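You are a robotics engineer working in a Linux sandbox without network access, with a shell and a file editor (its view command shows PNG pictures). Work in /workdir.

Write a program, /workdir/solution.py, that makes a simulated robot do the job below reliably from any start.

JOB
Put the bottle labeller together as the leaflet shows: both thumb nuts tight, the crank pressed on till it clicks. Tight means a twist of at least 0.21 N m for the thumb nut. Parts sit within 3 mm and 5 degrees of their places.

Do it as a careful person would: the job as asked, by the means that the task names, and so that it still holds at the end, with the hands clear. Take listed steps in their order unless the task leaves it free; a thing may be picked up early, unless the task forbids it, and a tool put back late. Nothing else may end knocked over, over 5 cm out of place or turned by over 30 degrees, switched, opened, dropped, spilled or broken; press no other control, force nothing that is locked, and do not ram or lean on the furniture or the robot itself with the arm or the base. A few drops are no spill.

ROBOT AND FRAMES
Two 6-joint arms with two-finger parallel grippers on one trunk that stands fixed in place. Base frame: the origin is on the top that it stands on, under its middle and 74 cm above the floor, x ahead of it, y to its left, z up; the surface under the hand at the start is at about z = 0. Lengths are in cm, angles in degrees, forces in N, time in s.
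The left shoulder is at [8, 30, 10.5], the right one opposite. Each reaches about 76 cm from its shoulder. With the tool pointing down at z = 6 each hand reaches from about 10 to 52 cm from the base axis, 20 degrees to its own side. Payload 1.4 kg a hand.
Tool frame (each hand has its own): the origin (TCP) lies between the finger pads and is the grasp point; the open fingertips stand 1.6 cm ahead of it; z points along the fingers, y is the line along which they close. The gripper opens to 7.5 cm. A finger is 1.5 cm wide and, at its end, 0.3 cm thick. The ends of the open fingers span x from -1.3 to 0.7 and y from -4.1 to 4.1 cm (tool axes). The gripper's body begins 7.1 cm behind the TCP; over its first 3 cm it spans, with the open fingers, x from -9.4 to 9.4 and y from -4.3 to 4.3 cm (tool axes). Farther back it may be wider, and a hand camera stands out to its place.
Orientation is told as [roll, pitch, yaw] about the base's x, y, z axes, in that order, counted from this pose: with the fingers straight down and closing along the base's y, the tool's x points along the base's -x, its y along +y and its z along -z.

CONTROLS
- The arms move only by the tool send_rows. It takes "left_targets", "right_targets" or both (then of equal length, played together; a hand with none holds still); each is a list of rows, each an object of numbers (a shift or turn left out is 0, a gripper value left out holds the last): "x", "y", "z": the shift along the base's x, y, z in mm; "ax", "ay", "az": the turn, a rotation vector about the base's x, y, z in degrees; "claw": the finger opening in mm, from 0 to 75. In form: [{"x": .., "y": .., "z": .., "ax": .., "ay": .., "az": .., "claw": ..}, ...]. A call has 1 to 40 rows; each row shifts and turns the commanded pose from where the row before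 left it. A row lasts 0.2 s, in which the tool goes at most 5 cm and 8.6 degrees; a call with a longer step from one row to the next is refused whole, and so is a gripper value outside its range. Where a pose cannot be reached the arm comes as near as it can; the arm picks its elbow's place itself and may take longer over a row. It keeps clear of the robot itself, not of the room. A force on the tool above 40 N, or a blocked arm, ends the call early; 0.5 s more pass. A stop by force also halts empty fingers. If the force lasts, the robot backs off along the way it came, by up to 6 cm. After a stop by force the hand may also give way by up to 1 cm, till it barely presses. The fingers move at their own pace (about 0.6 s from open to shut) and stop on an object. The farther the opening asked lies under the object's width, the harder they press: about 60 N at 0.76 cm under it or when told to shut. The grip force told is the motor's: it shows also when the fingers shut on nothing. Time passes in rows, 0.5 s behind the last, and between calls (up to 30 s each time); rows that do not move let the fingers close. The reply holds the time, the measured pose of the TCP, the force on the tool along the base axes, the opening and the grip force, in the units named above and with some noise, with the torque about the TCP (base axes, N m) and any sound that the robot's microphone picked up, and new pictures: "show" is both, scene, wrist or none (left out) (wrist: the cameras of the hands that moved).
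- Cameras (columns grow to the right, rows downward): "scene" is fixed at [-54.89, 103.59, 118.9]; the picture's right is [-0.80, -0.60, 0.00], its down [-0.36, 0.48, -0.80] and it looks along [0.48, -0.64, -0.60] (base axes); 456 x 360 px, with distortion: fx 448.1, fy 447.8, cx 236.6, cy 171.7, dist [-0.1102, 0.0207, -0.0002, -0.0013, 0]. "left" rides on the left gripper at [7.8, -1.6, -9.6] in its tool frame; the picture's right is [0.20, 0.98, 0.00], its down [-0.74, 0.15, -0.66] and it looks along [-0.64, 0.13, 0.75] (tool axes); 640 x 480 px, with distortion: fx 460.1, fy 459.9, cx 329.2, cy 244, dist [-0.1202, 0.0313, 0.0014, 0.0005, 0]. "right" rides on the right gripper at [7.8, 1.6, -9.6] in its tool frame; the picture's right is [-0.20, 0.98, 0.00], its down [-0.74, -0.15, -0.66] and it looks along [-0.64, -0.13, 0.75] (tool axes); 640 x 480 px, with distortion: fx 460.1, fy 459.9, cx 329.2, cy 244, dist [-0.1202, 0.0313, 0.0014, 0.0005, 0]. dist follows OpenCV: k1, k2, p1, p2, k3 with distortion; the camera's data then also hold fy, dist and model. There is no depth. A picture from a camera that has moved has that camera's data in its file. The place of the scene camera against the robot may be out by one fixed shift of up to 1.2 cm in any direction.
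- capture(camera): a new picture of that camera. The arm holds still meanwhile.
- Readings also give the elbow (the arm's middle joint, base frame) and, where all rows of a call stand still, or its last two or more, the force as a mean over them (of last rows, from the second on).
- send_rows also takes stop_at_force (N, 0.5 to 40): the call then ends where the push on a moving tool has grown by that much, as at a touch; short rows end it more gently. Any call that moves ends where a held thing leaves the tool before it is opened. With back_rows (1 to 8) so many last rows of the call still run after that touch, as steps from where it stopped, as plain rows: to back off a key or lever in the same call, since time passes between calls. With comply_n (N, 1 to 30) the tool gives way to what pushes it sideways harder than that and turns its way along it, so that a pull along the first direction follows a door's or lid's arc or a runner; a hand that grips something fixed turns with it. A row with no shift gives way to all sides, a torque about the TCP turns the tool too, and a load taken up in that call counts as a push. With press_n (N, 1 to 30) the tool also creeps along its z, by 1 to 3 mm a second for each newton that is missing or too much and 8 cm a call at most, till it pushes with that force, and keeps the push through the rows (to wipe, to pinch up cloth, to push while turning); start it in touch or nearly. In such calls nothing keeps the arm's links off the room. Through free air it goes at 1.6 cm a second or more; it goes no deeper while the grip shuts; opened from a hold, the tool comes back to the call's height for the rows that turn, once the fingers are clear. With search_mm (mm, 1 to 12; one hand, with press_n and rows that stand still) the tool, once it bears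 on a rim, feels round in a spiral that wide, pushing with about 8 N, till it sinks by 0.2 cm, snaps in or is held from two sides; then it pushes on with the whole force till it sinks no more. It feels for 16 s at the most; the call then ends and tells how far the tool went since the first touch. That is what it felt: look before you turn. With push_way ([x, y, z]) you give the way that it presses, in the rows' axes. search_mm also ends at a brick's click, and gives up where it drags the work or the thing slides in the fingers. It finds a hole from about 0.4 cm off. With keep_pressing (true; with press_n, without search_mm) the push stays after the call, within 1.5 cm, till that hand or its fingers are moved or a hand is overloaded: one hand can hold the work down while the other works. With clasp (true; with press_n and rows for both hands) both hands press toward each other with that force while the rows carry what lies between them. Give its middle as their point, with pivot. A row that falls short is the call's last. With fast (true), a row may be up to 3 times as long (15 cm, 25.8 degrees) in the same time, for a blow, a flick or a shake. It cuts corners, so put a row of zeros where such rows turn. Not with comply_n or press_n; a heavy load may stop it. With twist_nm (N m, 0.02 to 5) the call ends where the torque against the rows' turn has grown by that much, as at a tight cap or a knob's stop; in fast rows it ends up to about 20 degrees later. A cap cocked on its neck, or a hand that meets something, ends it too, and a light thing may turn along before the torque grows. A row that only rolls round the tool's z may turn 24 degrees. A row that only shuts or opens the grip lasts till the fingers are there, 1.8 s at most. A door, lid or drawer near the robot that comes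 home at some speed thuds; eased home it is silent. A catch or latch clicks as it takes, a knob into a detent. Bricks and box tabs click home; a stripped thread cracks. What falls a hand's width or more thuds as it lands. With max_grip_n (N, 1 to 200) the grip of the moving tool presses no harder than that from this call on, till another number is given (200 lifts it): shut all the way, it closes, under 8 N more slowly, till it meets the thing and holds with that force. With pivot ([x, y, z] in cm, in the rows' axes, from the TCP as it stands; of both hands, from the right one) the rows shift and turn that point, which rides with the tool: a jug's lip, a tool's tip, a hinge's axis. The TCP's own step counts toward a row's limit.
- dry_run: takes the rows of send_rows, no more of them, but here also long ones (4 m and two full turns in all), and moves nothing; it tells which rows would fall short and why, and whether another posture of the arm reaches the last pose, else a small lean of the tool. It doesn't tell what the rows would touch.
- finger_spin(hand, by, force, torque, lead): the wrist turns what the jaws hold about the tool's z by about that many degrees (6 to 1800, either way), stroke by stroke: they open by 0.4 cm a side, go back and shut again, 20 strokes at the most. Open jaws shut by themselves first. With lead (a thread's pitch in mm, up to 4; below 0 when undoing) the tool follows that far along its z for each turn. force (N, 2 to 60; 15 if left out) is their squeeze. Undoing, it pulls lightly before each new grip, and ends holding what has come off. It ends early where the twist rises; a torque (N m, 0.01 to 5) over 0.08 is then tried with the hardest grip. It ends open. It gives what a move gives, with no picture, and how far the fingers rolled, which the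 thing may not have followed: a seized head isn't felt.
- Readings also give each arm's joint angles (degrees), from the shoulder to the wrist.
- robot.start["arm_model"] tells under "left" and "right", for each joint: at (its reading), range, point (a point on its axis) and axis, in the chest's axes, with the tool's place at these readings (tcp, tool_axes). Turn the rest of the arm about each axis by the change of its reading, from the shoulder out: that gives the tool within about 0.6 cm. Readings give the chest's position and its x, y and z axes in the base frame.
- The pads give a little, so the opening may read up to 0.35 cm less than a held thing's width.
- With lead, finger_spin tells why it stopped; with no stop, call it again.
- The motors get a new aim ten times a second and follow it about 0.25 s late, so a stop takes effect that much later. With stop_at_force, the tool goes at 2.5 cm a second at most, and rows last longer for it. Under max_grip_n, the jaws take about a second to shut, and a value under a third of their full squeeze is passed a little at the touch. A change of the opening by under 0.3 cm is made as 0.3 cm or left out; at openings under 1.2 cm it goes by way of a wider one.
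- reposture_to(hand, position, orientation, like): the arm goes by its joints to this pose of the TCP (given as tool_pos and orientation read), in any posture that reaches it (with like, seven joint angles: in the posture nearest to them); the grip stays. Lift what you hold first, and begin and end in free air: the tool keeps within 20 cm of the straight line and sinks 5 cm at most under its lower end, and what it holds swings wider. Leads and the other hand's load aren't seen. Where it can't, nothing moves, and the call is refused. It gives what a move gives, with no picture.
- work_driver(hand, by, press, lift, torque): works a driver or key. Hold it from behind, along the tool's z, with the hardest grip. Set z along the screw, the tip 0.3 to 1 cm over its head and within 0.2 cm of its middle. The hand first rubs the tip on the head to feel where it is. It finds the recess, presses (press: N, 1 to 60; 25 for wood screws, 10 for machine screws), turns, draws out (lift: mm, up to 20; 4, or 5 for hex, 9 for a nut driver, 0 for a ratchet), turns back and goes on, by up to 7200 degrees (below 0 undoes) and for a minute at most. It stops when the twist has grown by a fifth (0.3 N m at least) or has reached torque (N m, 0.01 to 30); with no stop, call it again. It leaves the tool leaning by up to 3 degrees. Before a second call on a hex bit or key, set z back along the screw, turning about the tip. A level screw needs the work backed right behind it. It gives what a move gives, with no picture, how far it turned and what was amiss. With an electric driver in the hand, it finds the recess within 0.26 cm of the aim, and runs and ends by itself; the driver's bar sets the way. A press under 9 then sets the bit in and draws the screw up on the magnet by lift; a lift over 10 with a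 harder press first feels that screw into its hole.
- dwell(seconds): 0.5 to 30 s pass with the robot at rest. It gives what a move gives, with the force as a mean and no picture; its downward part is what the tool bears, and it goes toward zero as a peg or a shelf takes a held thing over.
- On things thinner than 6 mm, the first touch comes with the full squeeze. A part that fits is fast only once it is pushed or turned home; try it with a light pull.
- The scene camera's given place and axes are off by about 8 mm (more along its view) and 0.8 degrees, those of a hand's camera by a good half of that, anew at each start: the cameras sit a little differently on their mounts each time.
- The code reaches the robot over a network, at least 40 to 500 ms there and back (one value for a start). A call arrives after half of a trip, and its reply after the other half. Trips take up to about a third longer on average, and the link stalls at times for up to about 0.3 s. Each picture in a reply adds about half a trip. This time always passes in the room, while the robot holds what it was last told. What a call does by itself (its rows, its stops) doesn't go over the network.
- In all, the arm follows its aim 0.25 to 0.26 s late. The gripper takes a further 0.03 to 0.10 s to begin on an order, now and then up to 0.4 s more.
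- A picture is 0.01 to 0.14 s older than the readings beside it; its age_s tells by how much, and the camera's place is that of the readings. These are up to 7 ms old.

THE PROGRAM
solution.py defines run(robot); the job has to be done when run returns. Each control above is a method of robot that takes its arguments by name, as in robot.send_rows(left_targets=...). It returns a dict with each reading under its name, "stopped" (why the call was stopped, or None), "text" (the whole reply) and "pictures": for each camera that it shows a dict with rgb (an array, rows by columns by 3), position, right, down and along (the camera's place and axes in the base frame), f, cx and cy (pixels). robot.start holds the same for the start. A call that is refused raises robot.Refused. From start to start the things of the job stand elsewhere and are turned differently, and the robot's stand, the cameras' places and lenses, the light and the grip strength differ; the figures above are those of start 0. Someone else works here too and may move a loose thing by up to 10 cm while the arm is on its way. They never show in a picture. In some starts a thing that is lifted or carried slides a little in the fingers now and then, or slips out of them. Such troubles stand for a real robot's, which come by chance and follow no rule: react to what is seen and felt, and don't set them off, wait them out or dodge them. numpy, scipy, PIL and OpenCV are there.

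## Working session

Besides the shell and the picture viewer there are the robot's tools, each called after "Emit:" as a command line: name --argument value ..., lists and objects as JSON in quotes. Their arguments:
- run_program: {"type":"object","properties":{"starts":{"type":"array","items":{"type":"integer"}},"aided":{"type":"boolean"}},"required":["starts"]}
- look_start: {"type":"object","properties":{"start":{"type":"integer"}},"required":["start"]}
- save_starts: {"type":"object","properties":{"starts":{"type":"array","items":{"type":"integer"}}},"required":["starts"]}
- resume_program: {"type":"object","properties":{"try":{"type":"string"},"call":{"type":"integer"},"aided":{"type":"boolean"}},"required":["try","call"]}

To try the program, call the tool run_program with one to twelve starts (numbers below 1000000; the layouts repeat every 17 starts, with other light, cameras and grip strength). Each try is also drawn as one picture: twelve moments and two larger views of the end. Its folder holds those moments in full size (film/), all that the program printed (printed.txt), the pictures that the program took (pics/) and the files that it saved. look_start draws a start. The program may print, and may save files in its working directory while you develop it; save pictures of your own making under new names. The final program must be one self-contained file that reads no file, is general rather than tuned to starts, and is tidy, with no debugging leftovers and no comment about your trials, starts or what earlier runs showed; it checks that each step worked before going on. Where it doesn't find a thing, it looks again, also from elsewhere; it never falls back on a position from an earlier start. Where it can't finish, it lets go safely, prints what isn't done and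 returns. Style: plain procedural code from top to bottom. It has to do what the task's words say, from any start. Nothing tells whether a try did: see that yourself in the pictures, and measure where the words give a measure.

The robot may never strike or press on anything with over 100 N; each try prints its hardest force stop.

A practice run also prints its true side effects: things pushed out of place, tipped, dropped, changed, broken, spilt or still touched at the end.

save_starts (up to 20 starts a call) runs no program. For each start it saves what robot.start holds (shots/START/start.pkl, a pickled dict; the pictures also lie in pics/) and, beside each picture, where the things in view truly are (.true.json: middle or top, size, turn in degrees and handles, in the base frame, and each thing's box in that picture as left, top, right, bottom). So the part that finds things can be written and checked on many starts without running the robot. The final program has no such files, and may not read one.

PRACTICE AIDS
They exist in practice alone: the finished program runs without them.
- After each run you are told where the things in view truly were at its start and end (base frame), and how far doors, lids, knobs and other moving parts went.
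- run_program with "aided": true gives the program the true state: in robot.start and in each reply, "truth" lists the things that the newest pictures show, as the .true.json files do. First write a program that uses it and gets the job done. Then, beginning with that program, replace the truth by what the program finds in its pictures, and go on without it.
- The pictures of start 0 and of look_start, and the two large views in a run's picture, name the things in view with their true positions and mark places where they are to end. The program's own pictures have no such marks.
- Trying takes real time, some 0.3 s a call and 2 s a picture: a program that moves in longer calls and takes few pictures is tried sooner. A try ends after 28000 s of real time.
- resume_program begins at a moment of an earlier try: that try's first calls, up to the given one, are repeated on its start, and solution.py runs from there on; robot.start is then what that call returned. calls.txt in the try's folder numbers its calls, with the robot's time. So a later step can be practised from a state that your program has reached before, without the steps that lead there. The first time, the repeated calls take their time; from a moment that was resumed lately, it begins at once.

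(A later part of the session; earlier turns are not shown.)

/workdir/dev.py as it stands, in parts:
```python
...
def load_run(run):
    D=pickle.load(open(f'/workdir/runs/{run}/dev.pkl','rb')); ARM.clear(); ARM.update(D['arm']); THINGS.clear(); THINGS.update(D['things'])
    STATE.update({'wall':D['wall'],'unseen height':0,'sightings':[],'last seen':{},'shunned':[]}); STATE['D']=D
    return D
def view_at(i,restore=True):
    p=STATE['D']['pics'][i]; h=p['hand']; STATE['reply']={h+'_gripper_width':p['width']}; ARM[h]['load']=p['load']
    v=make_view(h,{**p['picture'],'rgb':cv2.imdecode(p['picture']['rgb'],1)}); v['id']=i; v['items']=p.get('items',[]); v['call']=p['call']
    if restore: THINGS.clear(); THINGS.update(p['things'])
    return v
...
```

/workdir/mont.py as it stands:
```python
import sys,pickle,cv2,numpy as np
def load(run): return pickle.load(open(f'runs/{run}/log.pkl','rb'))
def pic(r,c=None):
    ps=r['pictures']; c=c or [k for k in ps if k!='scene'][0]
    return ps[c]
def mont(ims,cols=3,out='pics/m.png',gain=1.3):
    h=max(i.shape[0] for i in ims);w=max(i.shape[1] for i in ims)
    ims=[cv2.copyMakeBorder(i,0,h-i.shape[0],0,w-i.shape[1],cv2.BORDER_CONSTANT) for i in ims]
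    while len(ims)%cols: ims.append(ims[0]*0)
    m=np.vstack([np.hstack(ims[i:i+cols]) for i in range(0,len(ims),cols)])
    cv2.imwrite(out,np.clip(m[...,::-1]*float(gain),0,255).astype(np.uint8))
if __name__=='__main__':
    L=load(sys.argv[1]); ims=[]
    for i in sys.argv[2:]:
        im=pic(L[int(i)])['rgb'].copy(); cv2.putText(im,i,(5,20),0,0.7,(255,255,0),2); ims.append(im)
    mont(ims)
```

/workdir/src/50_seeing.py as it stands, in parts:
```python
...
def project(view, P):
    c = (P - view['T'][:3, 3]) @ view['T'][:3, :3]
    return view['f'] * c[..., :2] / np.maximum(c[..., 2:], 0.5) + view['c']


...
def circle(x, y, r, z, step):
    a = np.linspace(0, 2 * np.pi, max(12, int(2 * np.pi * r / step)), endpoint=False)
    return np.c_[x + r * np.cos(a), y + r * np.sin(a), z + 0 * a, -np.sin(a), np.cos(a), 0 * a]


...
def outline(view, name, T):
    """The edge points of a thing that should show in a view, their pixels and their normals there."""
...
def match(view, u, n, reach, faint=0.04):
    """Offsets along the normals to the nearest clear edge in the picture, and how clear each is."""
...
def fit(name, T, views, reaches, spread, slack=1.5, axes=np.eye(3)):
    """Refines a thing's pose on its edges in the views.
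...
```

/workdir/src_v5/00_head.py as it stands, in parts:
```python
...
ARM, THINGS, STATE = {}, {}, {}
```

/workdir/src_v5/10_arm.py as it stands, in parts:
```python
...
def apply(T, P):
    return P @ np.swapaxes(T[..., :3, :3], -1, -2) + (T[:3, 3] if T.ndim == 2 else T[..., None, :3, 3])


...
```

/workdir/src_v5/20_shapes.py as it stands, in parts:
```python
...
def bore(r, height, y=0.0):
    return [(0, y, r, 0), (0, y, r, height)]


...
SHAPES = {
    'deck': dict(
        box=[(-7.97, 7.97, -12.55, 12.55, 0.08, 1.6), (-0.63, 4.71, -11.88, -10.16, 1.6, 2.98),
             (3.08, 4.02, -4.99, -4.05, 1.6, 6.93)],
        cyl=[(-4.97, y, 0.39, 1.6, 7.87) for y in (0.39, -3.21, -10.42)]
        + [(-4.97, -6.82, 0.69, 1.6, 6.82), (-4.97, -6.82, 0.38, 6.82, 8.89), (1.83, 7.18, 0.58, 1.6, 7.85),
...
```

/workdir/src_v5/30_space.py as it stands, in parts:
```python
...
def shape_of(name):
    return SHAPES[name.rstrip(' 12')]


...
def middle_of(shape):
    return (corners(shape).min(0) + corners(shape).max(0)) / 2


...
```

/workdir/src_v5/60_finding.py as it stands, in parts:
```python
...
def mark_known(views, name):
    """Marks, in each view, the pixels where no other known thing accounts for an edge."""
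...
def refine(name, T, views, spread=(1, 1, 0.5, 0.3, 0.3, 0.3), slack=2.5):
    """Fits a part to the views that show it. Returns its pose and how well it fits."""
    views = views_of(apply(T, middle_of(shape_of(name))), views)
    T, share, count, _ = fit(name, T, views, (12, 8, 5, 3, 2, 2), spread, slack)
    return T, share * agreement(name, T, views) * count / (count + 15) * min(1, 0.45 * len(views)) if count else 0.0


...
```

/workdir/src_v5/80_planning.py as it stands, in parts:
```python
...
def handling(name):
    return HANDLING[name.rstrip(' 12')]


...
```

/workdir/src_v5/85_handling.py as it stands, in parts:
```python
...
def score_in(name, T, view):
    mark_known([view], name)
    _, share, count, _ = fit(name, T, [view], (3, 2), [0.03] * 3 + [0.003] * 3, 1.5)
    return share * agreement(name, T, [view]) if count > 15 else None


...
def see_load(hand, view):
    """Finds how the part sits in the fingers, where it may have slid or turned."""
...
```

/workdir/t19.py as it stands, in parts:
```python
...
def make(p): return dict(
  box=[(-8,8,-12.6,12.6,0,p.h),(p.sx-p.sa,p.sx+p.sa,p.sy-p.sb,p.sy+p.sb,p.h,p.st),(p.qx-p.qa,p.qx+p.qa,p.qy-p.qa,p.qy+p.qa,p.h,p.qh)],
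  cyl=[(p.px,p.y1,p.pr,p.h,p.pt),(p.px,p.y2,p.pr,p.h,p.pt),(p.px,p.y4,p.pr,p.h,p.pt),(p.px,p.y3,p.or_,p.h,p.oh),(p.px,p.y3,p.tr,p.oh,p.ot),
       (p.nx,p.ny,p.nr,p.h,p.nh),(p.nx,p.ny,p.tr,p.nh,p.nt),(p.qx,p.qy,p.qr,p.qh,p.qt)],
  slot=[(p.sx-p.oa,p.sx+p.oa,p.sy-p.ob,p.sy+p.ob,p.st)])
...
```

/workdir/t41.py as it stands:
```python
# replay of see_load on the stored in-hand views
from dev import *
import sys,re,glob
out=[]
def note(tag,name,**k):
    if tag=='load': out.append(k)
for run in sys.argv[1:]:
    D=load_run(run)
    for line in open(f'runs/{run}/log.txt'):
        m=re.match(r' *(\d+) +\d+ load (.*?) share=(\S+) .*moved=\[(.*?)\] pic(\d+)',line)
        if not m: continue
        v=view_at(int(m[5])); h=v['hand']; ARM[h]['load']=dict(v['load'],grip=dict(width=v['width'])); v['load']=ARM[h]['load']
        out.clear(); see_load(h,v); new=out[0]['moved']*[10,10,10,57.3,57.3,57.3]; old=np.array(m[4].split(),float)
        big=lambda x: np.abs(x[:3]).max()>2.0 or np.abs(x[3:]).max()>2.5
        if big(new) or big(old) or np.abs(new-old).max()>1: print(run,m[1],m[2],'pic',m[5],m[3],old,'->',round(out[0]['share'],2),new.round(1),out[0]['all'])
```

```bash
cd /workdir && sed -i 's/^for run in sys.argv/import dev; dev.note=note\nfor run in sys.argv/' t41.py && python3 t41.py $(cd runs; ls -d 017_* 014_* 015_* 2>/dev/null) 2>&1 | cut -c1-230
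```

```text
014_start102 785 thumb nut 2 pic 141 0.63 [-1.9  0.3  3.2  0.  -1.2  0. ] -> 0.64 [-1.8  0.3  3.2 -0.  -1.4  0. ] [0.48 0.41 0.64 0.36 0.46 0.57 0.63 0.44]
014_start102 1143 crank pic 177 0.61 [  1.5   0.2  -0.    0.4 -16.8  -0.3] -> 0.62 [  1.4   0.1   0.1   0.5 -16.5  -0.4] [0.48 0.37 0.53 0.51 0.62 0.5  0.35 0.44]
014_start102 1230 crank pic 197 0.70 [-2.5 -0.7  2.3  0.2 -0.3  0.6] -> 0.63 [-1.1  0.4  0.5  0.1  0.  -0.3] [0.63 0.37 0.68 0.36 0.27 0.36 0.44 0.34]
014_start102 1270 crank pic 204 0.62 [ 0.4 -0.3  0.6  0.   5.6  0.1] -> 0.63 [ 0.5 -0.2  0.4  0.   5.7  0.1] [0.55 0.46 0.51 0.47 0.41 0.48 0.63 0.49]
014_start104 229 reel cover pic 60 0.76 [-1.8  0.   2.6 -0.  -0.7  0. ] -> 0.75 [-1.8  0.   2.5 -0.  -0.7  0. ] [0.75 0.42 0.34 0.27 0.37 0.46 0.38 0.33]
014_start104 276 thumb nut 1 pic 69 0.62 [ 2.1  0.   0.1  0.   7.1 -0. ] -> 0.63 [ 2.1  0.   0.2  0.   7.1 -0. ] [0.46 0.4  0.6  0.43 0.41 0.57 0.63 0.39]
014_start104 309 thumb nut 1 pic 74 0.69 [-1.6 -0.2  3.1  0.  -1.4  0. ] -> 0.67 [-1.6 -0.2  3.1  0.  -1.5  0. ] [0.61 0.39 0.67 0.47 0.37 0.48 0.62 0.35]
014_start104 791 thumb nut 2 pic 144 0.59 [-0.   0.2  0.4  0.   0.3 -0. ] -> 0.66 [ 1.   0.1 -0.3 -0.   6.6 -0. ] [0.57 0.35 0.43 0.26 0.27 0.61 0.66 0.46]
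014_start107 243 thumb nut 1 pic 58 0.69 [ 2.8  0.1 -0.2  0.1  7.4 -0. ] -> 0.7 [ 2.8  0.1 -0.2  0.1  7.4 -0. ] [0.55 0.29 0.61 0.35 0.35 0.47 0.7  0.37]
014_start107 276 thumb nut 1 pic 63 0.68 [ 1.3  0.4  0.3  0.   7.7 -0. ] -> 0.68 [ 1.4  0.3  0.3  0.   7.7 -0. ] [0.4  0.34 0.42 0.48 0.32 0.51 0.68 0.39]
014_start107 499 guide roller 1 pic 81 0.75 [-1.7 -0.5  3.4  0.2 -0.5 -0. ] -> 0.74 [-1.7 -0.5  3.4  0.2 -0.6 -0. ] [0.58 0.42 0.74 0.39 0.3  0.33 0.36 0.39]
014_start107 605 guide roller 2 pic 95 0.65 [ 0.8  0.4  0.2 -0.2  0.8  0. ] -> 0.71 [-0.8  0.1  3.7 -0.3  0.3  0. ] [0.64 0.41 0.71 0.46 0.32 0.36 0.41 0.36]
014_start107 608 guide roller 2 pic 96 0.70 [-1.5 -0.1  3.4 -0.2 -0.3  0. ] -> 0.69 [-1.5 -0.1  3.4 -0.2 -0.3  0. ] [0.6  0.42 0.69 0.4  0.3  0.36 0.38 0.38]
014_start107 842 guide roller 2 pic 104 0.67 [-1.1  0.2  3.5 -0.4  0.1  0. ] -> 0.67 [-1.1  0.2  3.5 -0.4  0.1  0. ] [0.59 0.32 0.67 0.39 0.32 0.33 0.4  0.32]
014_start107 1411 guide roller 2 pic 119 0.67 [-1.9 -0.6  3.6  0.2 -0.6 -0. ] -> 0.61 [-0.2 -0.1  0.   0.1 -0.1 -0. ] [0.61 0.41 0.66 0.33 0.31 0.41 0.33 0.36]
014_start109 191 reel cover pic 49 0.71 [-1.  -0.   2.1 -0.2 -1.6  0.1] -> 0.7 [-1.  -0.   2.1 -0.2 -1.6  0.1] [0.7  0.36 0.41 0.27 0.34 0.47 0.36 0.31]
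014_start109 237 thumb nut 1 pic 58 0.63 [ 1.8 -0.1  0.  -0.   7.2  0. ] -> 0.64 [-1.6  0.2  3.4  0.  -1.   0. ] [0.34 0.43 0.64 0.43 0.43 0.52 0.64 0.33]
014_start109 500 guide roller 2 pic 85 0.78 [ 3.5 -0.   3.5  0.3  6.1  0.2] -> 0.7 [-0.6  0.2  0.   0.1 -0.3  0.1] [0.7  0.52 0.74 0.69 0.5  0.52 0.67 0.58]
014_start109 503 guide roller 2 pic 86 0.71 [ 0.3 -0.7  0.3  0.1 -0.4  0.1] -> 0.71 [-2.9 -0.3  3.8 -0.1 -0.5 -0.1] [0.53 0.56 0.71 0.43 0.56 0.59 0.61 0.58]
014_start109 525 guide roller 2 pic 87 0.72 [-3.  -0.1  3.7  0.   0.3  0. ] -> 0.69 [-3.2 -0.1  3.6 -0.   0.2 -0. ] [0.5  0.4  0.69 0.41 0.21 0.52 0.5  0.46]
014_start111 80 reel plate pic 31 0.74 [ 2.3  0.   5.3  0.1  0.2 -0. ] -> 0.74 [ 2.3  0.1  5.3  0.1  0.2 -0. ] [0.36 0.19 0.74 0.47 0.23 0.36 0.21 0.22]
014_start111 133 label reel pic 40 0.68 [ 0.2 -0.1  4.3 -0.1 -1.9  0.1] -> 0.67 [ 0.2 -0.   4.3 -0.1 -1.9  0.1] [0.47 0.27 0.67 0.29 0.29 0.41 0.37 0.31]
014_start111 233 thumb nut 1 pic 58 0.59 [ 1.3  0.  -1.  -0.   7.6  0. ] -> 0.58 [ 1.3 -0.  -1.  -0.   7.6  0. ] [0.52 0.35 0.36 0.38 0.44 0.54 0.58 0.33]
014_start111 268 thumb nut 1 pic 63 0.63 [1.6 0.1 0.  0.  7.4 0. ] -> 0.62 [ 1.6  0.1  0.  -0.   7.4  0. ] [0.47 0.36 0.25 0.5  0.45 0.57 0.62 0.48]
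014_start115 291 thumb nut 1 pic 73 0.62 [ 0.7  0.1 -0.8  0.   7.4 -0. ] -> 0.6 [-0.9 -0.  -0.  -0.   1.7  0. ] [0.6  0.41 0.45 0.25 0.57 0.35 0.61 0.49]
014_start115 738 thumb nut 2 pic 127 0.65 [ 0.1  0.1  0.3 -0.   0.5  0. ] -> 0.7 [ 1.1 -0.  -0.4 -0.   6.9 -0. ] [0.64 0.36 0.44 0.41 0.33 0.54 0.7  0.47]
017_start307 80 reel plate pic 31 0.73 [ 1.   0.1  2.5  0.3 -1.1 -0.1] -> 0.72 [ 1.   0.1  2.5  0.3 -1.1 -0.1] [0.45 0.3  0.72 0.4  0.31 0.38 0.35 0.32]
017_start307 400 guide roller 1 pic 72 0.66 [ 0.1  0.  -0.3 -0.1 -0.2  0. ] -> 0.63 [ 0.4  0.  -0.7 -0.1  1.6  0. ] [0.63 0.52 0.47 0.42 0.34 0.37 0.48 0.31]
017_start307 454 guide roller 2 pic 80 0.69 [ 3.1 -0.3  2.3  0.1  0.1 -0.1] -> 0.71 [ 3.1 -0.3  2.3  0.   0.1 -0.1] [0.5  0.5  0.71 0.43 0.36 0.34 0.44 0.27]
017_start307 741 thumb nut 2 pic 118 0.64 [ 0.8  0.2 -0.6  0.   7.2 -0. ] -> 0.63 [ 0.8  0.  -0.5  0.   7.4 -0. ] [0.52 0.39 0.48 0.33 0.41 0.42 0.63 0.45]
017_start307 774 thumb nut 2 pic 123 0.59 [ 1.  -0.2 -0.7 -0.   7.4  0. ] -> 0.6 [ 1.  -0.2 -0.7  0.   7.2 -0. ] [0.53 0.51 0.47 0.35 0.36 0.54 0.6  0.45]
017_start307 825 thumb nut 2 pic 130 0.59 [ 1.1 -0.1 -0.5 -0.   7.4  0. ] -> 0.6 [ 1.1 -0.1 -0.5 -0.   7.3  0. ] [0.49 0.49 0.46 0.31 0.38 0.5  0.6  0.43]
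017_start308 245 thumb nut 1 pic 58 0.64 [ 1.2  0.1 -0.3 -0.   7.   0. ] -> 0.63 [ 1.2  0.1 -0.3 -0.   7.1  0. ] [0.55 0.32 0.37 0.35 0.36 0.53 0.63 0.34]
017_start308 278 thumb nut 1 pic 63 0.57 [-2.1  0.  -0.4 -0.  -7.5  0. ] -> 0.55 [ 1.5 -0.  -0.1 -0.   7.3  0. ] [0.45 0.31 0.41 0.3  0.43 0.55 0.55 0.48]
017_start308 281 thumb nut 1 pic 64 0.49 [ 0.1 -0.   0.   0.   0.4  0. ] -> 0.57 [ 2.  -0.2  0.8 -0.  11.   0. ] [0.48 0.34 0.48 0.43 0.27 0.36 0.57 0.48]
017_start308 688 thumb nut 2 pic 117 0.64 [ 1.6  0.  -0.1 -0.   7.3  0. ] -> 0.62 [ 1.6 -0.  -0.1 -0.   7.4  0. ] [0.45 0.32 0.58 0.39 0.4  0.48 0.62 0.35]
017_start308 721 thumb nut 2 pic 122 0.63 [-0.1 -0.   0.3 -0.   2.8  0. ] -> 0.64 [-0.1 -0.   0.3 -0.   2.8  0. ] [0.64 0.27 0.43 0.3  0.45 0.51 0.54 0.42]
017_start309 459 guide roller 1 pic 96 0.59 [-4.4 -0.  -3.  -0.1 -6.3 -0.1] -> 0.55 [-0.1 -0.   0.1 -0.  -0.1 -0. ] [0.55 0.34 0.51 0.43 0.53 0.59 0.43 0.37]
017_start311 284 thumb nut 1 pic 63 0.52 [-0.4 -0.1  0.2  0.   2.8 -0. ] -> 0.57 [-0.2  0.3  0.4  0.   0.4 -0. ] [0.57 0.37 0.33 0.25 0.42 0.59 0.54 0.39]
017_start311 634 bridge bar pic 105 0.73 [ 0.2 -0.1 -0.9  0.1  3.1  0.1] -> 0.74 [ 0.1 -0.1 -1.   0.1  3.2  0.1] [0.74 0.68 0.55 0.35 0.29 0.34 0.76 0.37]
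017_start311 701 bridge bar pic 107 0.73 [ 0.5 -0.2 -0.7 -0.   4.9  0.4] -> 0.73 [ 0.5 -0.2 -0.6  0.   5.1  0.5] [0.66 0.67 0.54 0.34 0.3  0.35 0.73 0.35]
017_start311 1015 crank pic 147 0.41 [ 1.6  0.   2.1 -0.1  6.  -0. ] -> 0.36 [ 0.1  0.1  0.3 -0.1 -0.1  0. ] [0.36 0.31 0.41 0.25 0.23 0.24 0.37 0.37]
017_start312 626 thumb nut 2 pic 109 0.68 [ 2.4 -0.1  0.5  0.   8.6 -0. ] -> 0.68 [ 2.4 -0.1  0.5  0.   8.6 -0. ] [0.52 0.4  0.51 0.47 0.44 0.47 0.68 0.35]
017_start312 784 peel plate pic 122 0.73 [ 3.1  0.1  4.6 -0.   1.   0.3] -> 0.75 [3.3 0.1 4.6 0.  1.1 0.3] [0.54 0.56 0.75 0.72 0.34 0.52 0.69 0.51]
017_start312 928 crank pic 146 0.60 [ 0.6  0.2  0.9  0.1  6.4 -0.1] -> 0.61 [ 0.7  0.2  0.8  0.1  6.5 -0.1] [0.54 0.42 0.5  0.41 0.34 0.44 0.61 0.51]
017_start314 279 thumb nut 1 pic 63 0.59 [-2.1  0.2 -0.8  0.  -8.3 -0. ] -> 0.59 [-2.2  0.1 -0.8  0.  -8.3 -0. ] [0.49 0.4  0.42 0.37 0.43 0.59 0.56 0.48]
017_start314 282 thumb nut 1 pic 64 0.56 [ 3.4  0.   0.3  0.  15.4 -0. ] -> 0.52 [ 0.3 -0.   0.   0.   0.3  0. ] [0.52 0.33 0.4  0.4  0.28 0.33 0.54 0.55]
017_start314 612 press roller pic 109 0.75 [-2.1  0.2  0.6 -0.4 -0.9  0.1] -> 0.75 [-2.1  0.2  0.6 -0.3 -0.9  0.1] [0.75 0.5  0.34 0.38 0.44 0.64 0.29 0.26]
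017_start314 752 thumb nut 2 pic 132 0.58 [ 1.1  0.1 -0.5  0.1  7.  -0. ] -> 0.59 [ 1.   0.1 -0.5  0.1  7.  -0. ] [0.47 0.46 0.45 0.25 0.35 0.51 0.59 0.42]
017_start315 80 reel plate pic 31 0.47 [-0.4 -0.5  4.8 -0.5 -2.8  0.2] -> 0.46 [-0.5 -0.4  5.2 -0.6 -2.7  0.2] [0.37 0.28 0.46 0.27 0.3  0.36 0.28 0.29]
017_start315 153 label reel pic 47 0.39 [-2.9 -0.8  2.6  0.1 -5.7 -0.1] -> 0.35 [-1.1 -0.4  0.6  0.1 -2.4 -0.1] [0.35 0.26 0.25 0.21 0.23 0.4  0.32 0.27]
017_start316 133 label reel pic 40 0.59 [-1.1  0.2  2.2 -0.1 -0.8  0. ] -> 0.59 [-1.1  0.2  2.1 -0.1 -0.8  0. ] [0.59 0.32 0.34 0.22 0.27 0.39 0.34 0.31]
017_start316 335 thumb nut 1 pic 84 0.56 [-0.6 -0.   0.2 -0.   2.6  0. ] -> 0.55 [-0.6 -0.   0.2 -0.   2.6  0. ] [0.55 0.34 0.46 0.33 0.4  0.43 0.59 0.42]
017_start316 558 guide roller 2 pic 109 0.56 [ 0.5  0.2  0.8 -0.1  1.  -0.1] -> 0.58 [-3.6 -0.3  2.6 -0.1 -1.1 -0.2] [0.5  0.41 0.58 0.57 0.39 0.51 0.47 0.53]
017_start316 561 guide roller 2 pic 110 0.69 [ 6.5 -0.6  7.1  0.1 11.   0.1] -> 0.62 [-3.3 -0.2  3.4 -0.2 -0.1 -0.2] [0.5  0.34 0.62 0.58 0.16 0.52 0.46 0.54]
017_start316 905 thumb nut 2 pic 173 0.64 [ 2.  -0.1 -0.2 -0.   7.1  0. ] -> 0.64 [ 2.  -0.1 -0.3 -0.   7.1  0. ] [0.4  0.39 0.62 0.46 0.31 0.48 0.64 0.39]
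017_start316 938 thumb nut 2 pic 178 0.64 [ 1.9 -0.  -0.2  0.   7.2 -0. ] -> 0.63 [ 1.9 -0.1 -0.3  0.   7.2 -0. ] [0.39 0.32 0.4  0.46 0.34 0.53 0.63 0.43]
017_start316 971 thumb nut 2 pic 183 0.64 [ 1.8 -0.2 -0.4 -0.   7.4  0. ] -> 0.64 [ 1.7 -0.2 -0.4 -0.   7.4  0. ] [0.41 0.35 0.4  0.46 0.44 0.52 0.64 0.42]
017_start316 1001 thumb nut 2 pic 188 0.54 [-0.  -0.1  0.3 -0.   0.7  0. ] -> 0.61 [ 1.2 -0.3 -0.9 -0.   7.8  0. ] [0.54 0.37 0.42 0.41 0.38 0.52 0.61 0.42]
017_start316 1034 thumb nut 2 pic 193 0.64 [ 1.7 -0.2 -0.6 -0.   7.4  0. ] -> 0.64 [ 1.7 -0.2 -0.6 -0.   7.5  0. ] [0.58 0.34 0.38 0.43 0.41 0.54 0.64 0.38]
017_start316 1134 thumb nut 2 pic 208 0.57 [ 0.4  0.   0.7  0.   0.6 -0. ] -> 0.63 [ 1.7 -0.1 -0.7 -0.   7.5  0. ] [0.56 0.33 0.4  0.43 0.34 0.5  0.63 0.41]
017_start316 1196 thumb nut 2 pic 218 0.62 [ 1.9 -0.2 -0.3 -0.   7.4  0. ] -> 0.64 [-1.6 -0.2  3.6  0.  -1.1  0. ] [0.37 0.43 0.64 0.45 0.33 0.51 0.61 0.36]
017_start316 1341 thumb nut 2 pic 245 0.56 [ 1.6 -0.  -0.8 -0.   7.7  0. ] -> 0.57 [ 1.6 -0.  -0.8 -0.   7.8  0. ] [0.46 0.37 0.43 0.42 0.38 0.52 0.57 0.39]
017_start316 1373 thumb nut 2 pic 250 0.53 [ 1.6 -0.1 -0.5  0.   8.1 -0. ] -> 0.54 [ 1.6 -0.  -0.5  0.   8.1 -0. ] [0.37 0.34 0.38 0.41 0.37 0.52 0.54 0.39]
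017_start316 1405 thumb nut 2 pic 255 0.58 [ 1.4  0.3 -0.5  0.1  8.  -0. ] -> 0.58 [ 1.4  0.3 -0.5  0.1  8.  -0. ] [0.38 0.38 0.41 0.42 0.36 0.51 0.58 0.34]
017_start316 1438 thumb nut 2 pic 260 0.56 [-0.5 -0.1  0.7  0.   2.5  0. ] -> 0.55 [ 0.1  0.1  0.3 -0.   0.2  0. ] [0.55 0.38 0.42 0.42 0.38 0.49 0.57 0.35]
017_start316 1484 thumb nut 2 pic 272 0.58 [ 1.8 -0.1 -0.7 -0.   7.4 -0. ] -> 0.58 [ 1.8 -0.1 -0.7  0.   7.4 -0. ] [0.4  0.37 0.42 0.4  0.38 0.5  0.58 0.32]
017_start317 723 guide roller 2 pic 151 0.76 [ 0.2 -0.   1.1 -0.   1.2 -0. ] -> 0.75 [-2.9 -0.3  3.9 -0.2 -0.2 -0.1] [0.58 0.5  0.75 0.5  0.5  0.56 0.56 0.46]
017_start317 1057 peel plate pic 198 0.67 [ 2.3  0.1  3.8 -0.2 -0.3 -0. ] -> 0.62 [ 0.1  0.2 -0.1 -0.3  0.   0. ] [0.62 0.61 0.68 0.57 0.35 0.53 0.59 0.48]
017_start317 1250 crank pic 244 0.65 [-1.5  0.7  1.5 -0.4  1.2 -0.4] -> 0.67 [-3.  -0.3  3.2  0.1  0.8 -0. ] [0.56 0.37 0.67 0.29 0.23 0.31 0.39 0.32]
```

```bash
cd /workdir && cat > t42.py <<'E'
from dev import *
import sys
ims=[]
for a in sys.argv[1:]:
    run,i=a.split(':'); load_run(run)
    v=view_at(int(i)); it=[x for x in v['items'] if x[0]!='deck']; n=it[0][0]
    T0=fit(n, v['tool']@v['load']['pose'], [v], (14, 9, 6, 4, 3, 2),[0.1, 0.05, 0.1, 0.01, 0.03, 0.01], 0.01, v['tool'][:3, :3])[0]
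    c=project(v,apply(it[0][1],middle_of(shape_of(n))))*3
    for T in (it[0][1],T0,None):
        im=cv2.resize(np.clip(v['rgb']*1.7,0,255).astype(np.uint8),None,fx=3,fy=3,interpolation=cv2.INTER_CUBIC)
        if T is not None:
            for u in (outline(v,n,T)[1]+.5)*3-.5: cv2.circle(im,(int(round(u[0])),int(round(u[1]))),2,(255,0,255),-1)
        ims.append(cv2.getRectSubPix(im,(500,500),(float(round(c[0]))+.5,float(round(c[1]))+.5)))
mont(ims,3,gain=1)
E
python3 t42.py 017_start308:58 017_start307:118
```

```text
(no output)
```

View /workdir/pics/m.png

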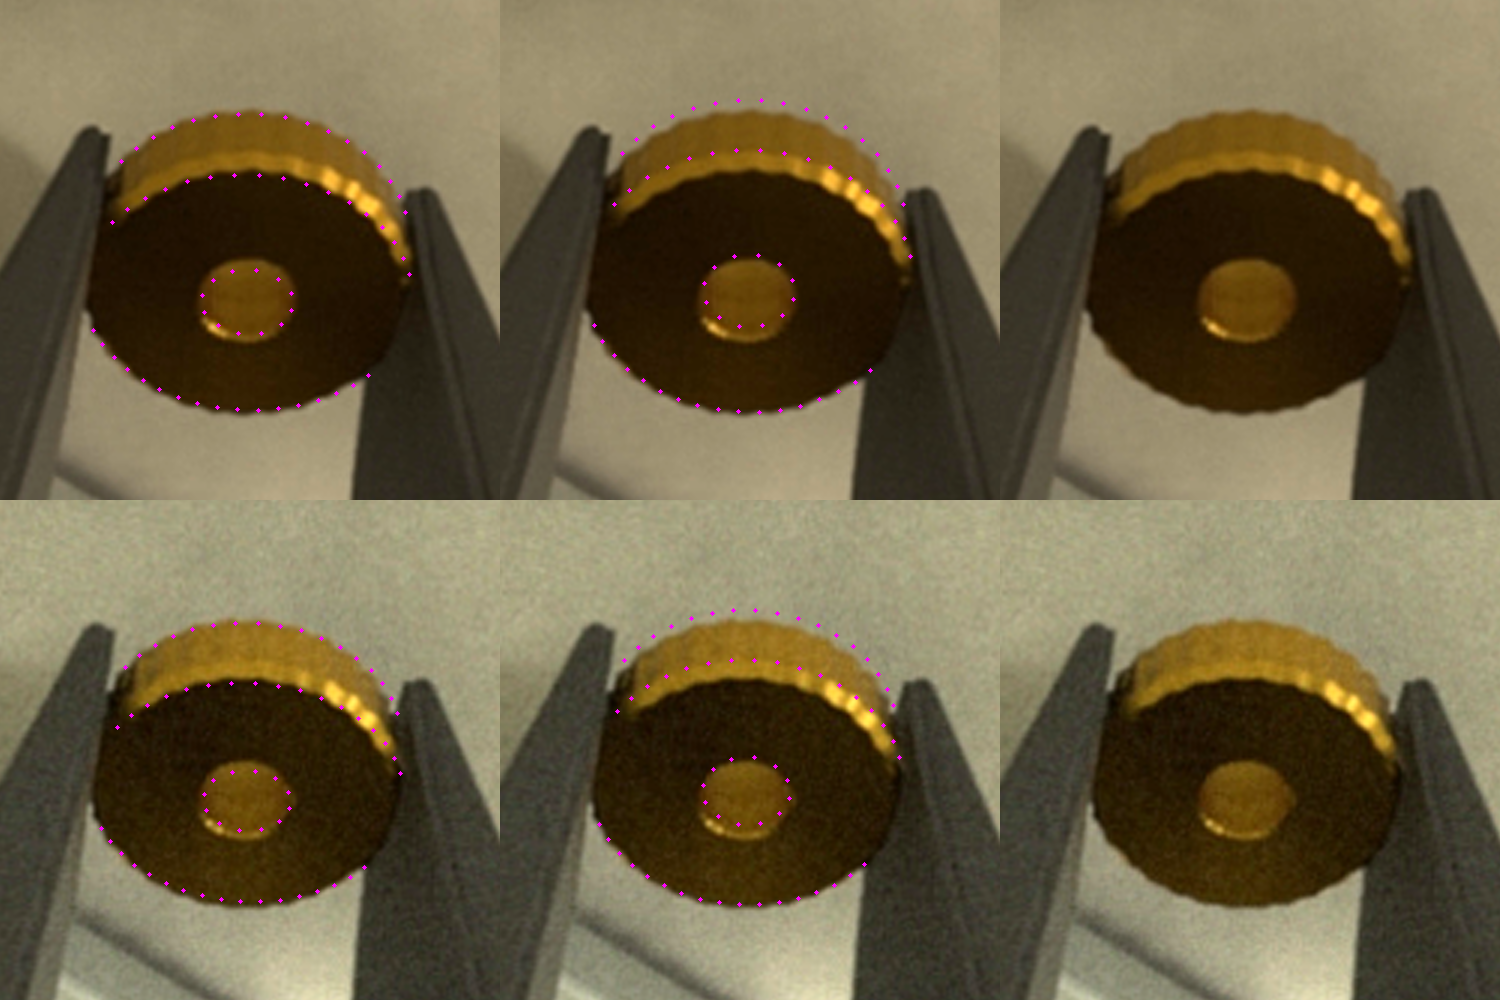

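```bash
cd /workdir && cat > t43.py <<'E'
from dev import *
import sys,re,glob,dev,copy,itertools
out=[]
def note(tag,name,**k):
    if tag=='load': out.append(k)
dev.note=note
def cases(key,runs,limit=3):
    C=[]
    for run in runs:
        D=load_run(run); n=0
        for line in open(f'runs/{run}/log.txt'):
            m=re.match(r' *(\d+) +\d+ load (.*?) share=(\S+) .*moved=\[(.*?)\] pic(\d+)',line)
            if not m or key not in m[2]: continue
            v=view_at(int(m[5])); h=v['hand']
            nominal=min((np.abs(inv(g['pose'])-v['load']['pose']).sum(),i) for i,g in enumerate(handling(m[2])['grips']))
            if nominal[0]>0.35 or n>=limit: continue
            n+=1; v.pop('rgb'); C.append((run,v,copy.deepcopy(ARM[h]),dict(THINGS)))
    return C
def test(C,name,shape):
    keep={k:v for k,v in SHAPES[name].items() if k not in('edges','corners')}; SHAPES[name]={**keep,**shape}; R=[]
    for run,v,arm,things in C:
        h=v['hand']; ARM[h]=arm; THINGS.clear(); THINGS.update(things); STATE['reply']={h+'_gripper_width':v['width']}
        load=v['load']; w=dict(v,load=dict(load,grip=dict(width=v['width']))); ARM[h]['load']=w['load']
        out.clear(); see_load(h,w); R.append(np.r_[out[0]['all'][0],out[0]['share'],out[0]['moved']*[10,10,10,57.3,57.3,57.3]])
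    R=np.array(R); return R
if __name__=='__main__':
    runs=[r.split('/')[1] for r in sorted(glob.glob('runs/017_*')+glob.glob('runs/014_*'))]
    C=cases('nut',runs,2); print(len(C))
    for r,c,d,b in [(1.48,0,0,0.41)]+list(itertools.product((1.48,1.5),(0.08,0.12,0.16),(0.08,0.12),(0.47,))):
        cyl=[(0,0,0.8,0,0.58),(0,0,r,0.58+d,1.4-c)]+([(0,0,r-c,0.58,1.4)] if c else [])
        R=test(C,'thumb nut',dict(cyl=cyl,ring=bore(b,1.4)))
        print(r,c,d,b,'share0 %.3f best %.3f'%(R[:,0].mean(),R[:,1].mean()),'median',np.median(R[:,2:],0),'big',(np.abs(R[:,6])>3).sum(),flush=True)
E
time python3 t43.py
```

```text
30
1.48 0 0 0.41 share0 0.559 best 0.608 median [-0.1  -0.02  0.08 -0.01  0.59  0.  ] big 8
1.48 0.08 0.08 0.47 share0 0.682 best 0.685 median [-0.02  0.05 -0.4   0.   -0.08  0.  ] big 0
1.48 0.08 0.12 0.47 share0 0.639 best 0.649 median [ 0.06  0.05 -0.49 -0.01 -0.39 -0.  ] big 0
1.48 0.12 0.08 0.47 share0 0.714 best 0.721 median [-0.06  0.01 -0.76  0.01 -0.36 -0.  ] big 0
1.48 0.12 0.12 0.47 share0 0.675 best 0.691 median [ 0.   -0.03 -0.68  0.01 -0.15 -0.  ] big 0
1.48 0.16 0.08 0.47 share0 0.605 best 0.616 median [-0.24  0.03 -0.95 -0.   -1.62  0.  ] big 2
1.48 0.16 0.12 0.47 share0 0.577 best 0.593 median [-0.09 -0.   -0.88 -0.01 -1.61  0.  ] big 1
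1.5 0.08 0.08 0.47 share0 0.704 best 0.707 median [-0.13  0.01 -0.06 -0.02  0.58  0.  ] big 0
1.5 0.08 0.12 0.47 share0 0.668 best 0.672 median [-0.03  0.05 -0.18  0.01  0.15 -0.  ] big 0
1.5 0.12 0.08 0.47 share0 0.760 best 0.766 median [-0.13  0.04 -0.52  0.    0.26 -0.  ] big 0
1.5 0.12 0.12 0.47 share0 0.721 best 0.724 median [-0.12  0.   -0.53  0.01  0.22 -0.  ] big 0
1.5 0.16 0.08 0.47 share0 0.641 best 0.646 median [-0.33  0.01 -0.7  -0.01 -1.16 -0.  ] big 1
1.5 0.16 0.12 0.47 share0 0.619 best 0.624 median [-0.3   0.02 -0.78 -0.01 -1.12 -0.  ] big 1
real	0m57.280s
user	0m57.185s
sys	0m0.280s
```

```bash
cd /workdir && cat > t44.py <<'E'
from t43 import *
runs=[r.split('/')[1] for r in sorted(glob.glob('runs/017_*')+glob.glob('runs/014_*'))]
def search_params(key,name,make,x,steps,limit=2):
    C=cases(key,runs,limit); x=list(x)
    def f(x):
        R=test(C,name,make(*x)); return R[:,1].mean(),R
    best,R=f(x); print(name,len(C),np.round(x,2),'%.3f'%best,np.median(R[:,2:],0),flush=True)
    for _ in range(2):
        for i,s in enumerate(steps):
            for sg in (1,-1):
                moved=False
                while True:
                    y=list(x); y[i]+=sg*s; v,R2=f(y)
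                    if v>best+0.003: best,x,R,moved=v,y,R2,True
                    else: break
                if moved: break
        print(name,np.round(x,2),'%.3f'%best,'median',np.median(R[:,2:],0),'big',(np.abs(R[:,6])>3).sum(),flush=True)
k=sys.argv[1]
if k=='0': search_params('nut','thumb nut',lambda r,c,cz,d,b:dict(cyl=[(0,0,0.8,0,0.58),(0,0,r,d,1.4-cz),(0,0,r-c,0.58,1.4)],ring=bore(b,1.4)),(1.5,0.12,0.12,0.66,0.47),(0.015,0.015,0.02,0.03,0.02))
if k=='1': search_params('guide','guide roller',lambda r,c,cz,b:dict(cyl=[(0,0,r,cz,5-cz),(0,0,r-c,0,5)],ring=bore(b,5)),(1.1,0.06,0.06,0.5),(0.015,0.015,0.02,0.025))
if k=='2': search_params('press','press roller',lambda r,c,cz,b:dict(cyl=[(0,0,r,cz,5-cz),(0,0,r-c,0,5)],ring=bore(b,5)),(1.6,0.06,0.06,0.5),(0.015,0.015,0.02,0.025))
E
nproc; for k in 0 1 2; do python3 t44.py $k > /tmp/o$k.txt 2>&1 & done; wait; cat /tmp/o[012].txt
```

```text
2
thumb nut 30 [1.5  0.12 0.12 0.66 0.47] 0.766 [-0.13  0.04 -0.52  0.    0.26 -0.  ]
thumb nut [1.52 0.12 0.12 0.63 0.45] 0.792 median [-0.33  0.05 -0.08  0.01  0.66 -0.  ] big 0
thumb nut [1.52 0.12 0.12 0.63 0.45] 0.792 median [-0.33  0.05 -0.08  0.01  0.66 -0.  ] big 0
guide roller 27 [1.1  0.06 0.06 0.5 ] 0.652 [-0.16 -0.02  0.    0.   -0.18 -0.01]
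guide roller [1.1  0.09 0.08 0.55] 0.728 median [0.03 0.06 0.17 0.01 0.05 0.01] big 0
guide roller [1.1  0.09 0.08 0.55] 0.728 median [0.03 0.06 0.17 0.01 0.05 0.01] big 0
press roller 18 [1.6  0.06 0.06 0.5 ] 0.723 [-0.5  -0.    0.3   0.02 -0.44  0.01]
press roller [1.6  0.08 0.08 0.55] 0.758 median [-0.32  0.06  0.29 -0.06 -0.16  0.02] big 0
press roller [1.6  0.09 0.08 0.55] 0.771 median [-0.33  0.07  0.16 -0.04 -0.08  0.01] big 0
```

```bash
cd /workdir && cat t37.py mkE.py; ls eps | wc -l
```

```text
from t35 import *
for i in range(int(sys.argv[1]),len(glob.glob('eps/*')),2):
    e,V=episode(i); t=time.process_time(); out=[]
    def rep(name,T,s,ref):
        c=None if T is None else apply(T,middle_of(shape_of(name)))
        return '%s %.2f%s'%(name[:1]+name.split()[-1][:2],s,'' if c is None else ' %.1f'%norm(c-ref) if ref is not None and norm(c-ref)<3 else ' @%s'%c.round().tolist())
    if e['kind']=='survey':
        old={n:centre(n) for n in SEATS if n in THINGS}
        for n in SEATS: THINGS.pop(n,None)
        for name in sorted(SEATS, key=lambda part: ('guide' in part, 'crank' in part)):
            hand=side_of(name); T,s=search(name,[v for v in V if v['hand']==hand],grid(*SIDES[hand]))
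            if s>FOUND: THINGS[name]=T
            ref=min((c for n,c in old.items() if n[:5]==name[:5]),key=lambda c:norm(c-centre(name)) if name in THINGS else 0)
            out.append(rep(name,T,s,ref))
        out.append('| none:'); old=THINGS.pop('guide roller 2'); THINGS['guide roller 21']=old
        T,s=search('guide roller 2',[v for v in V if v['hand']=='right'],grid(*SIDES['right'])); out.append(rep('guide roller 2',T,s,None))
    else:
        name=e['name']; STATE['last seen'][name]=0; at=np.array([float(x) for x in e['at'].strip('[]').split()])
        x,y=at[:2]; T,s=search(name,V,grid(max(x - 13, 8), min(x + 13, 58), max(y - 13, -68), min(y + 13, 38))); out.append(rep(name,T,s,at)+' was %.2f after %s'%(e['score'],e['after']))
    print(i,e['run'][-3:],'%.0fs'%(time.process_time()-t),'; '.join(out),flush=True)
"""episodes of search: survey and look_for"""
import pickle,glob,re,json,numpy as np,os
from dev import *
def truth(layout):
    T={}
    for f in glob.glob(f'shots/{layout}/pics/*.true.json'):
        for t in json.load(open(f))['things']: T[(t['name'],tuple(t['centre']))]=t
    return list(T)
E=[]
for d in sorted(glob.glob('runs/01[47]_*')+glob.glob('runs/01[89]_*')+glob.glob('runs/02*')):
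    if not os.path.exists(d+'/dev.pkl'): continue
    run=d.split('/')[1]; D=load_run(run); L=open(d+'/log.txt').read().splitlines()
    if run=='017_start315' or not any(' found reel plate' in l for l in L): continue
    k=min(D['snap'],key=lambda k:k[1]); S=pickle.loads(D['snap'][k]); arm={h:{a:b for a,b in v.items() if a!='view'} for h,v in S['arm'].items()}
    pics=[p for p in D['pics'][2:] if p['call']<=k[1]]
    E.append(dict(run=run,kind='survey',arm=arm,things=S['things'],pics=pics,wall=S['state']['wall'],truth=truth(int(run.split('start')[1])%17)))
    for i,l in enumerate(L):
        m=re.match(r' *(\d+) +\d+ search (.*) score=([\d.]+) at=(.*)',l)
        if m:
            n=int(m[1]); ps=[p for p in D['pics'] if p['call']<=n]; last=ps[-1]; sel=[]
            for p in ps[::-1]:
                if p['hand']==last['hand'] and m[2] not in p['things'] and len(sel)<10 and n-p['call']<30 and not p['load']: sel.append(p)
                else: break
            nxt=[x for x in L[i+1:] if ' locate '+m[2] in x][:1]
            E.append(dict(run=run,kind='search',call=n,name=m[2],arm=arm,things=last['things'],pics=sel[::-1],wall=S['state']['wall'],score=float(m[3]),at=m[4],after=nxt and float(re.search(r'score=([\d.]+)',nxt[0])[1])))
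os.makedirs('eps',exist_ok=True)
for i,e in enumerate(E): pickle.dump(e,open('eps/%03d.pkl'%i,'wb'))
for i,e in enumerate(E):
    if e['kind']=='search': print(i,e['run'],e['call'],e['name'],len(e['pics']),e['score'],e['at'],e['after'])
print(len(E))
42
```

```bash
cd /workdir && cat > t45.py <<'E'
# replay of the close looks and last looks with two sets of shapes
from dev import *
import sys,re,glob,copy
NEW={'thumb nut':dict(cyl=[(0,0,0.8,0,0.58),(0,0,1.51,0.64,1.28),(0,0,1.39,0.58,1.4)],ring=bore(0.46,1.4)),
'guide roller':dict(cyl=[(0,0,1.1,0.08,4.92),(0,0,1.01,0,5)],ring=bore(0.55,5)),'press roller':dict(cyl=[(0,0,1.6,0.08,4.92),(0,0,1.51,0,5)],ring=bore(0.55,5))}
OLD={n:dict(SHAPES[n]) for n in NEW}; NEW={n:{**OLD[n],**NEW[n]} for n in NEW}
R={}
for run in [r.split('/')[1] for r in sorted(glob.glob('runs/017_*'))][int(sys.argv[1])::2]:
    D=load_run(run)
    for line in open(f'runs/{run}/log.txt'):
        m=re.match(r' *(\d+) +\d+ (locate|approach) (.*?) score=(\S+) .* pic(\d+)',line)
        if not m or m[3].rstrip(' 12') not in NEW or m[4]=='None' or float(m[4])<0.4: continue
        i=int(m[5]); name=m[3]; V=[view_at(j) for j in range(i,i+(3 if m[2]=='locate' else 1))]; res=[]
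        if name not in THINGS: continue
        for S in (OLD,NEW):
            SHAPES.update(S); mark_known(V,name)
            if m[2]=='locate': T,s=refine(name,THINGS[name],V)
            else:
                T=fit(name,THINGS[name],V,(20,14,9,6,4,3,2),[0.5,0.5,0.04,0.01,0.01,0.01],0.01,V[0]['T'][:3,:3])[0]; s=score_in(name,T,V[0])
            res.append((s,apply(T,middle_of(shape_of(name))),T[:3,2]))
        R.setdefault((m[2],name.rstrip(' 12')),[]).append((res[0][0],res[1][0],10*norm(res[0][1]-res[1][1]),10*(res[1][1]-res[0][1])[2],*[np.degrees(np.arccos(min(1,abs(r[2][2])))) for r in res]))
for k,v in sorted(R.items()):
    v=np.array(v); up=v[:,4]<8; print(k,len(v),'mean',v[:,:4].mean(0),'min',v[:,:2].min(0),'lean of upright',v[up,4:].mean(0))
E
for k in 0 1; do python3 t45.py $k > /tmp/o$k.txt 2>&1 & done; wait; cat /tmp/o[01].txt
```

```text
('approach', 'guide roller') 11 mean [0.64 0.64 0.22 0.11] min [0.47 0.46] lean of upright [0.38 0.37]
('approach', 'press roller') 5 mean [0.68 0.7  0.38 0.15] min [0.52 0.57] lean of upright [0.3  0.27]
('approach', 'thumb nut') 43 mean [0.55 0.6  0.83 0.54] min [0.41 0.43] lean of upright [0.11 0.17]
('locate', 'guide roller') 23 mean [0.57 0.57 0.5  0.17] min [0. 0.] lean of upright [0.49 0.36]
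('locate', 'press roller') 9 mean [0.68 0.65 0.61 0.44] min [0.56 0.51] lean of upright [0.5  0.32]
('locate', 'thumb nut') 53 mean [0.57 0.58 0.95 0.64] min [0.44 0.44] lean of upright [3.31 1.9 ]
('approach', 'guide roller') 12 mean [0.68 0.7  0.27 0.21] min [0.57 0.57] lean of upright [0.16 0.18]
('approach', 'press roller') 4 mean [ 0.7   0.77  0.38 -0.09] min [0.57 0.66] lean of upright [0.36 0.31]
('approach', 'thumb nut') 18 mean [0.6  0.68 0.74 0.44] min [0.49 0.42] lean of upright [0.42 0.51]
('locate', 'guide roller') 22 mean [0.63 0.64 0.62 0.38] min [0.54 0.56] lean of upright [0.45 0.25]
('locate', 'press roller') 7 mean [0.67 0.66 0.7  0.55] min [0.58 0.53] lean of upright [0.41 0.32]
('locate', 'thumb nut') 25 mean [0.61 0.61 0.94 0.75] min [0.49 0.48] lean of upright [2.88 1.37]
```

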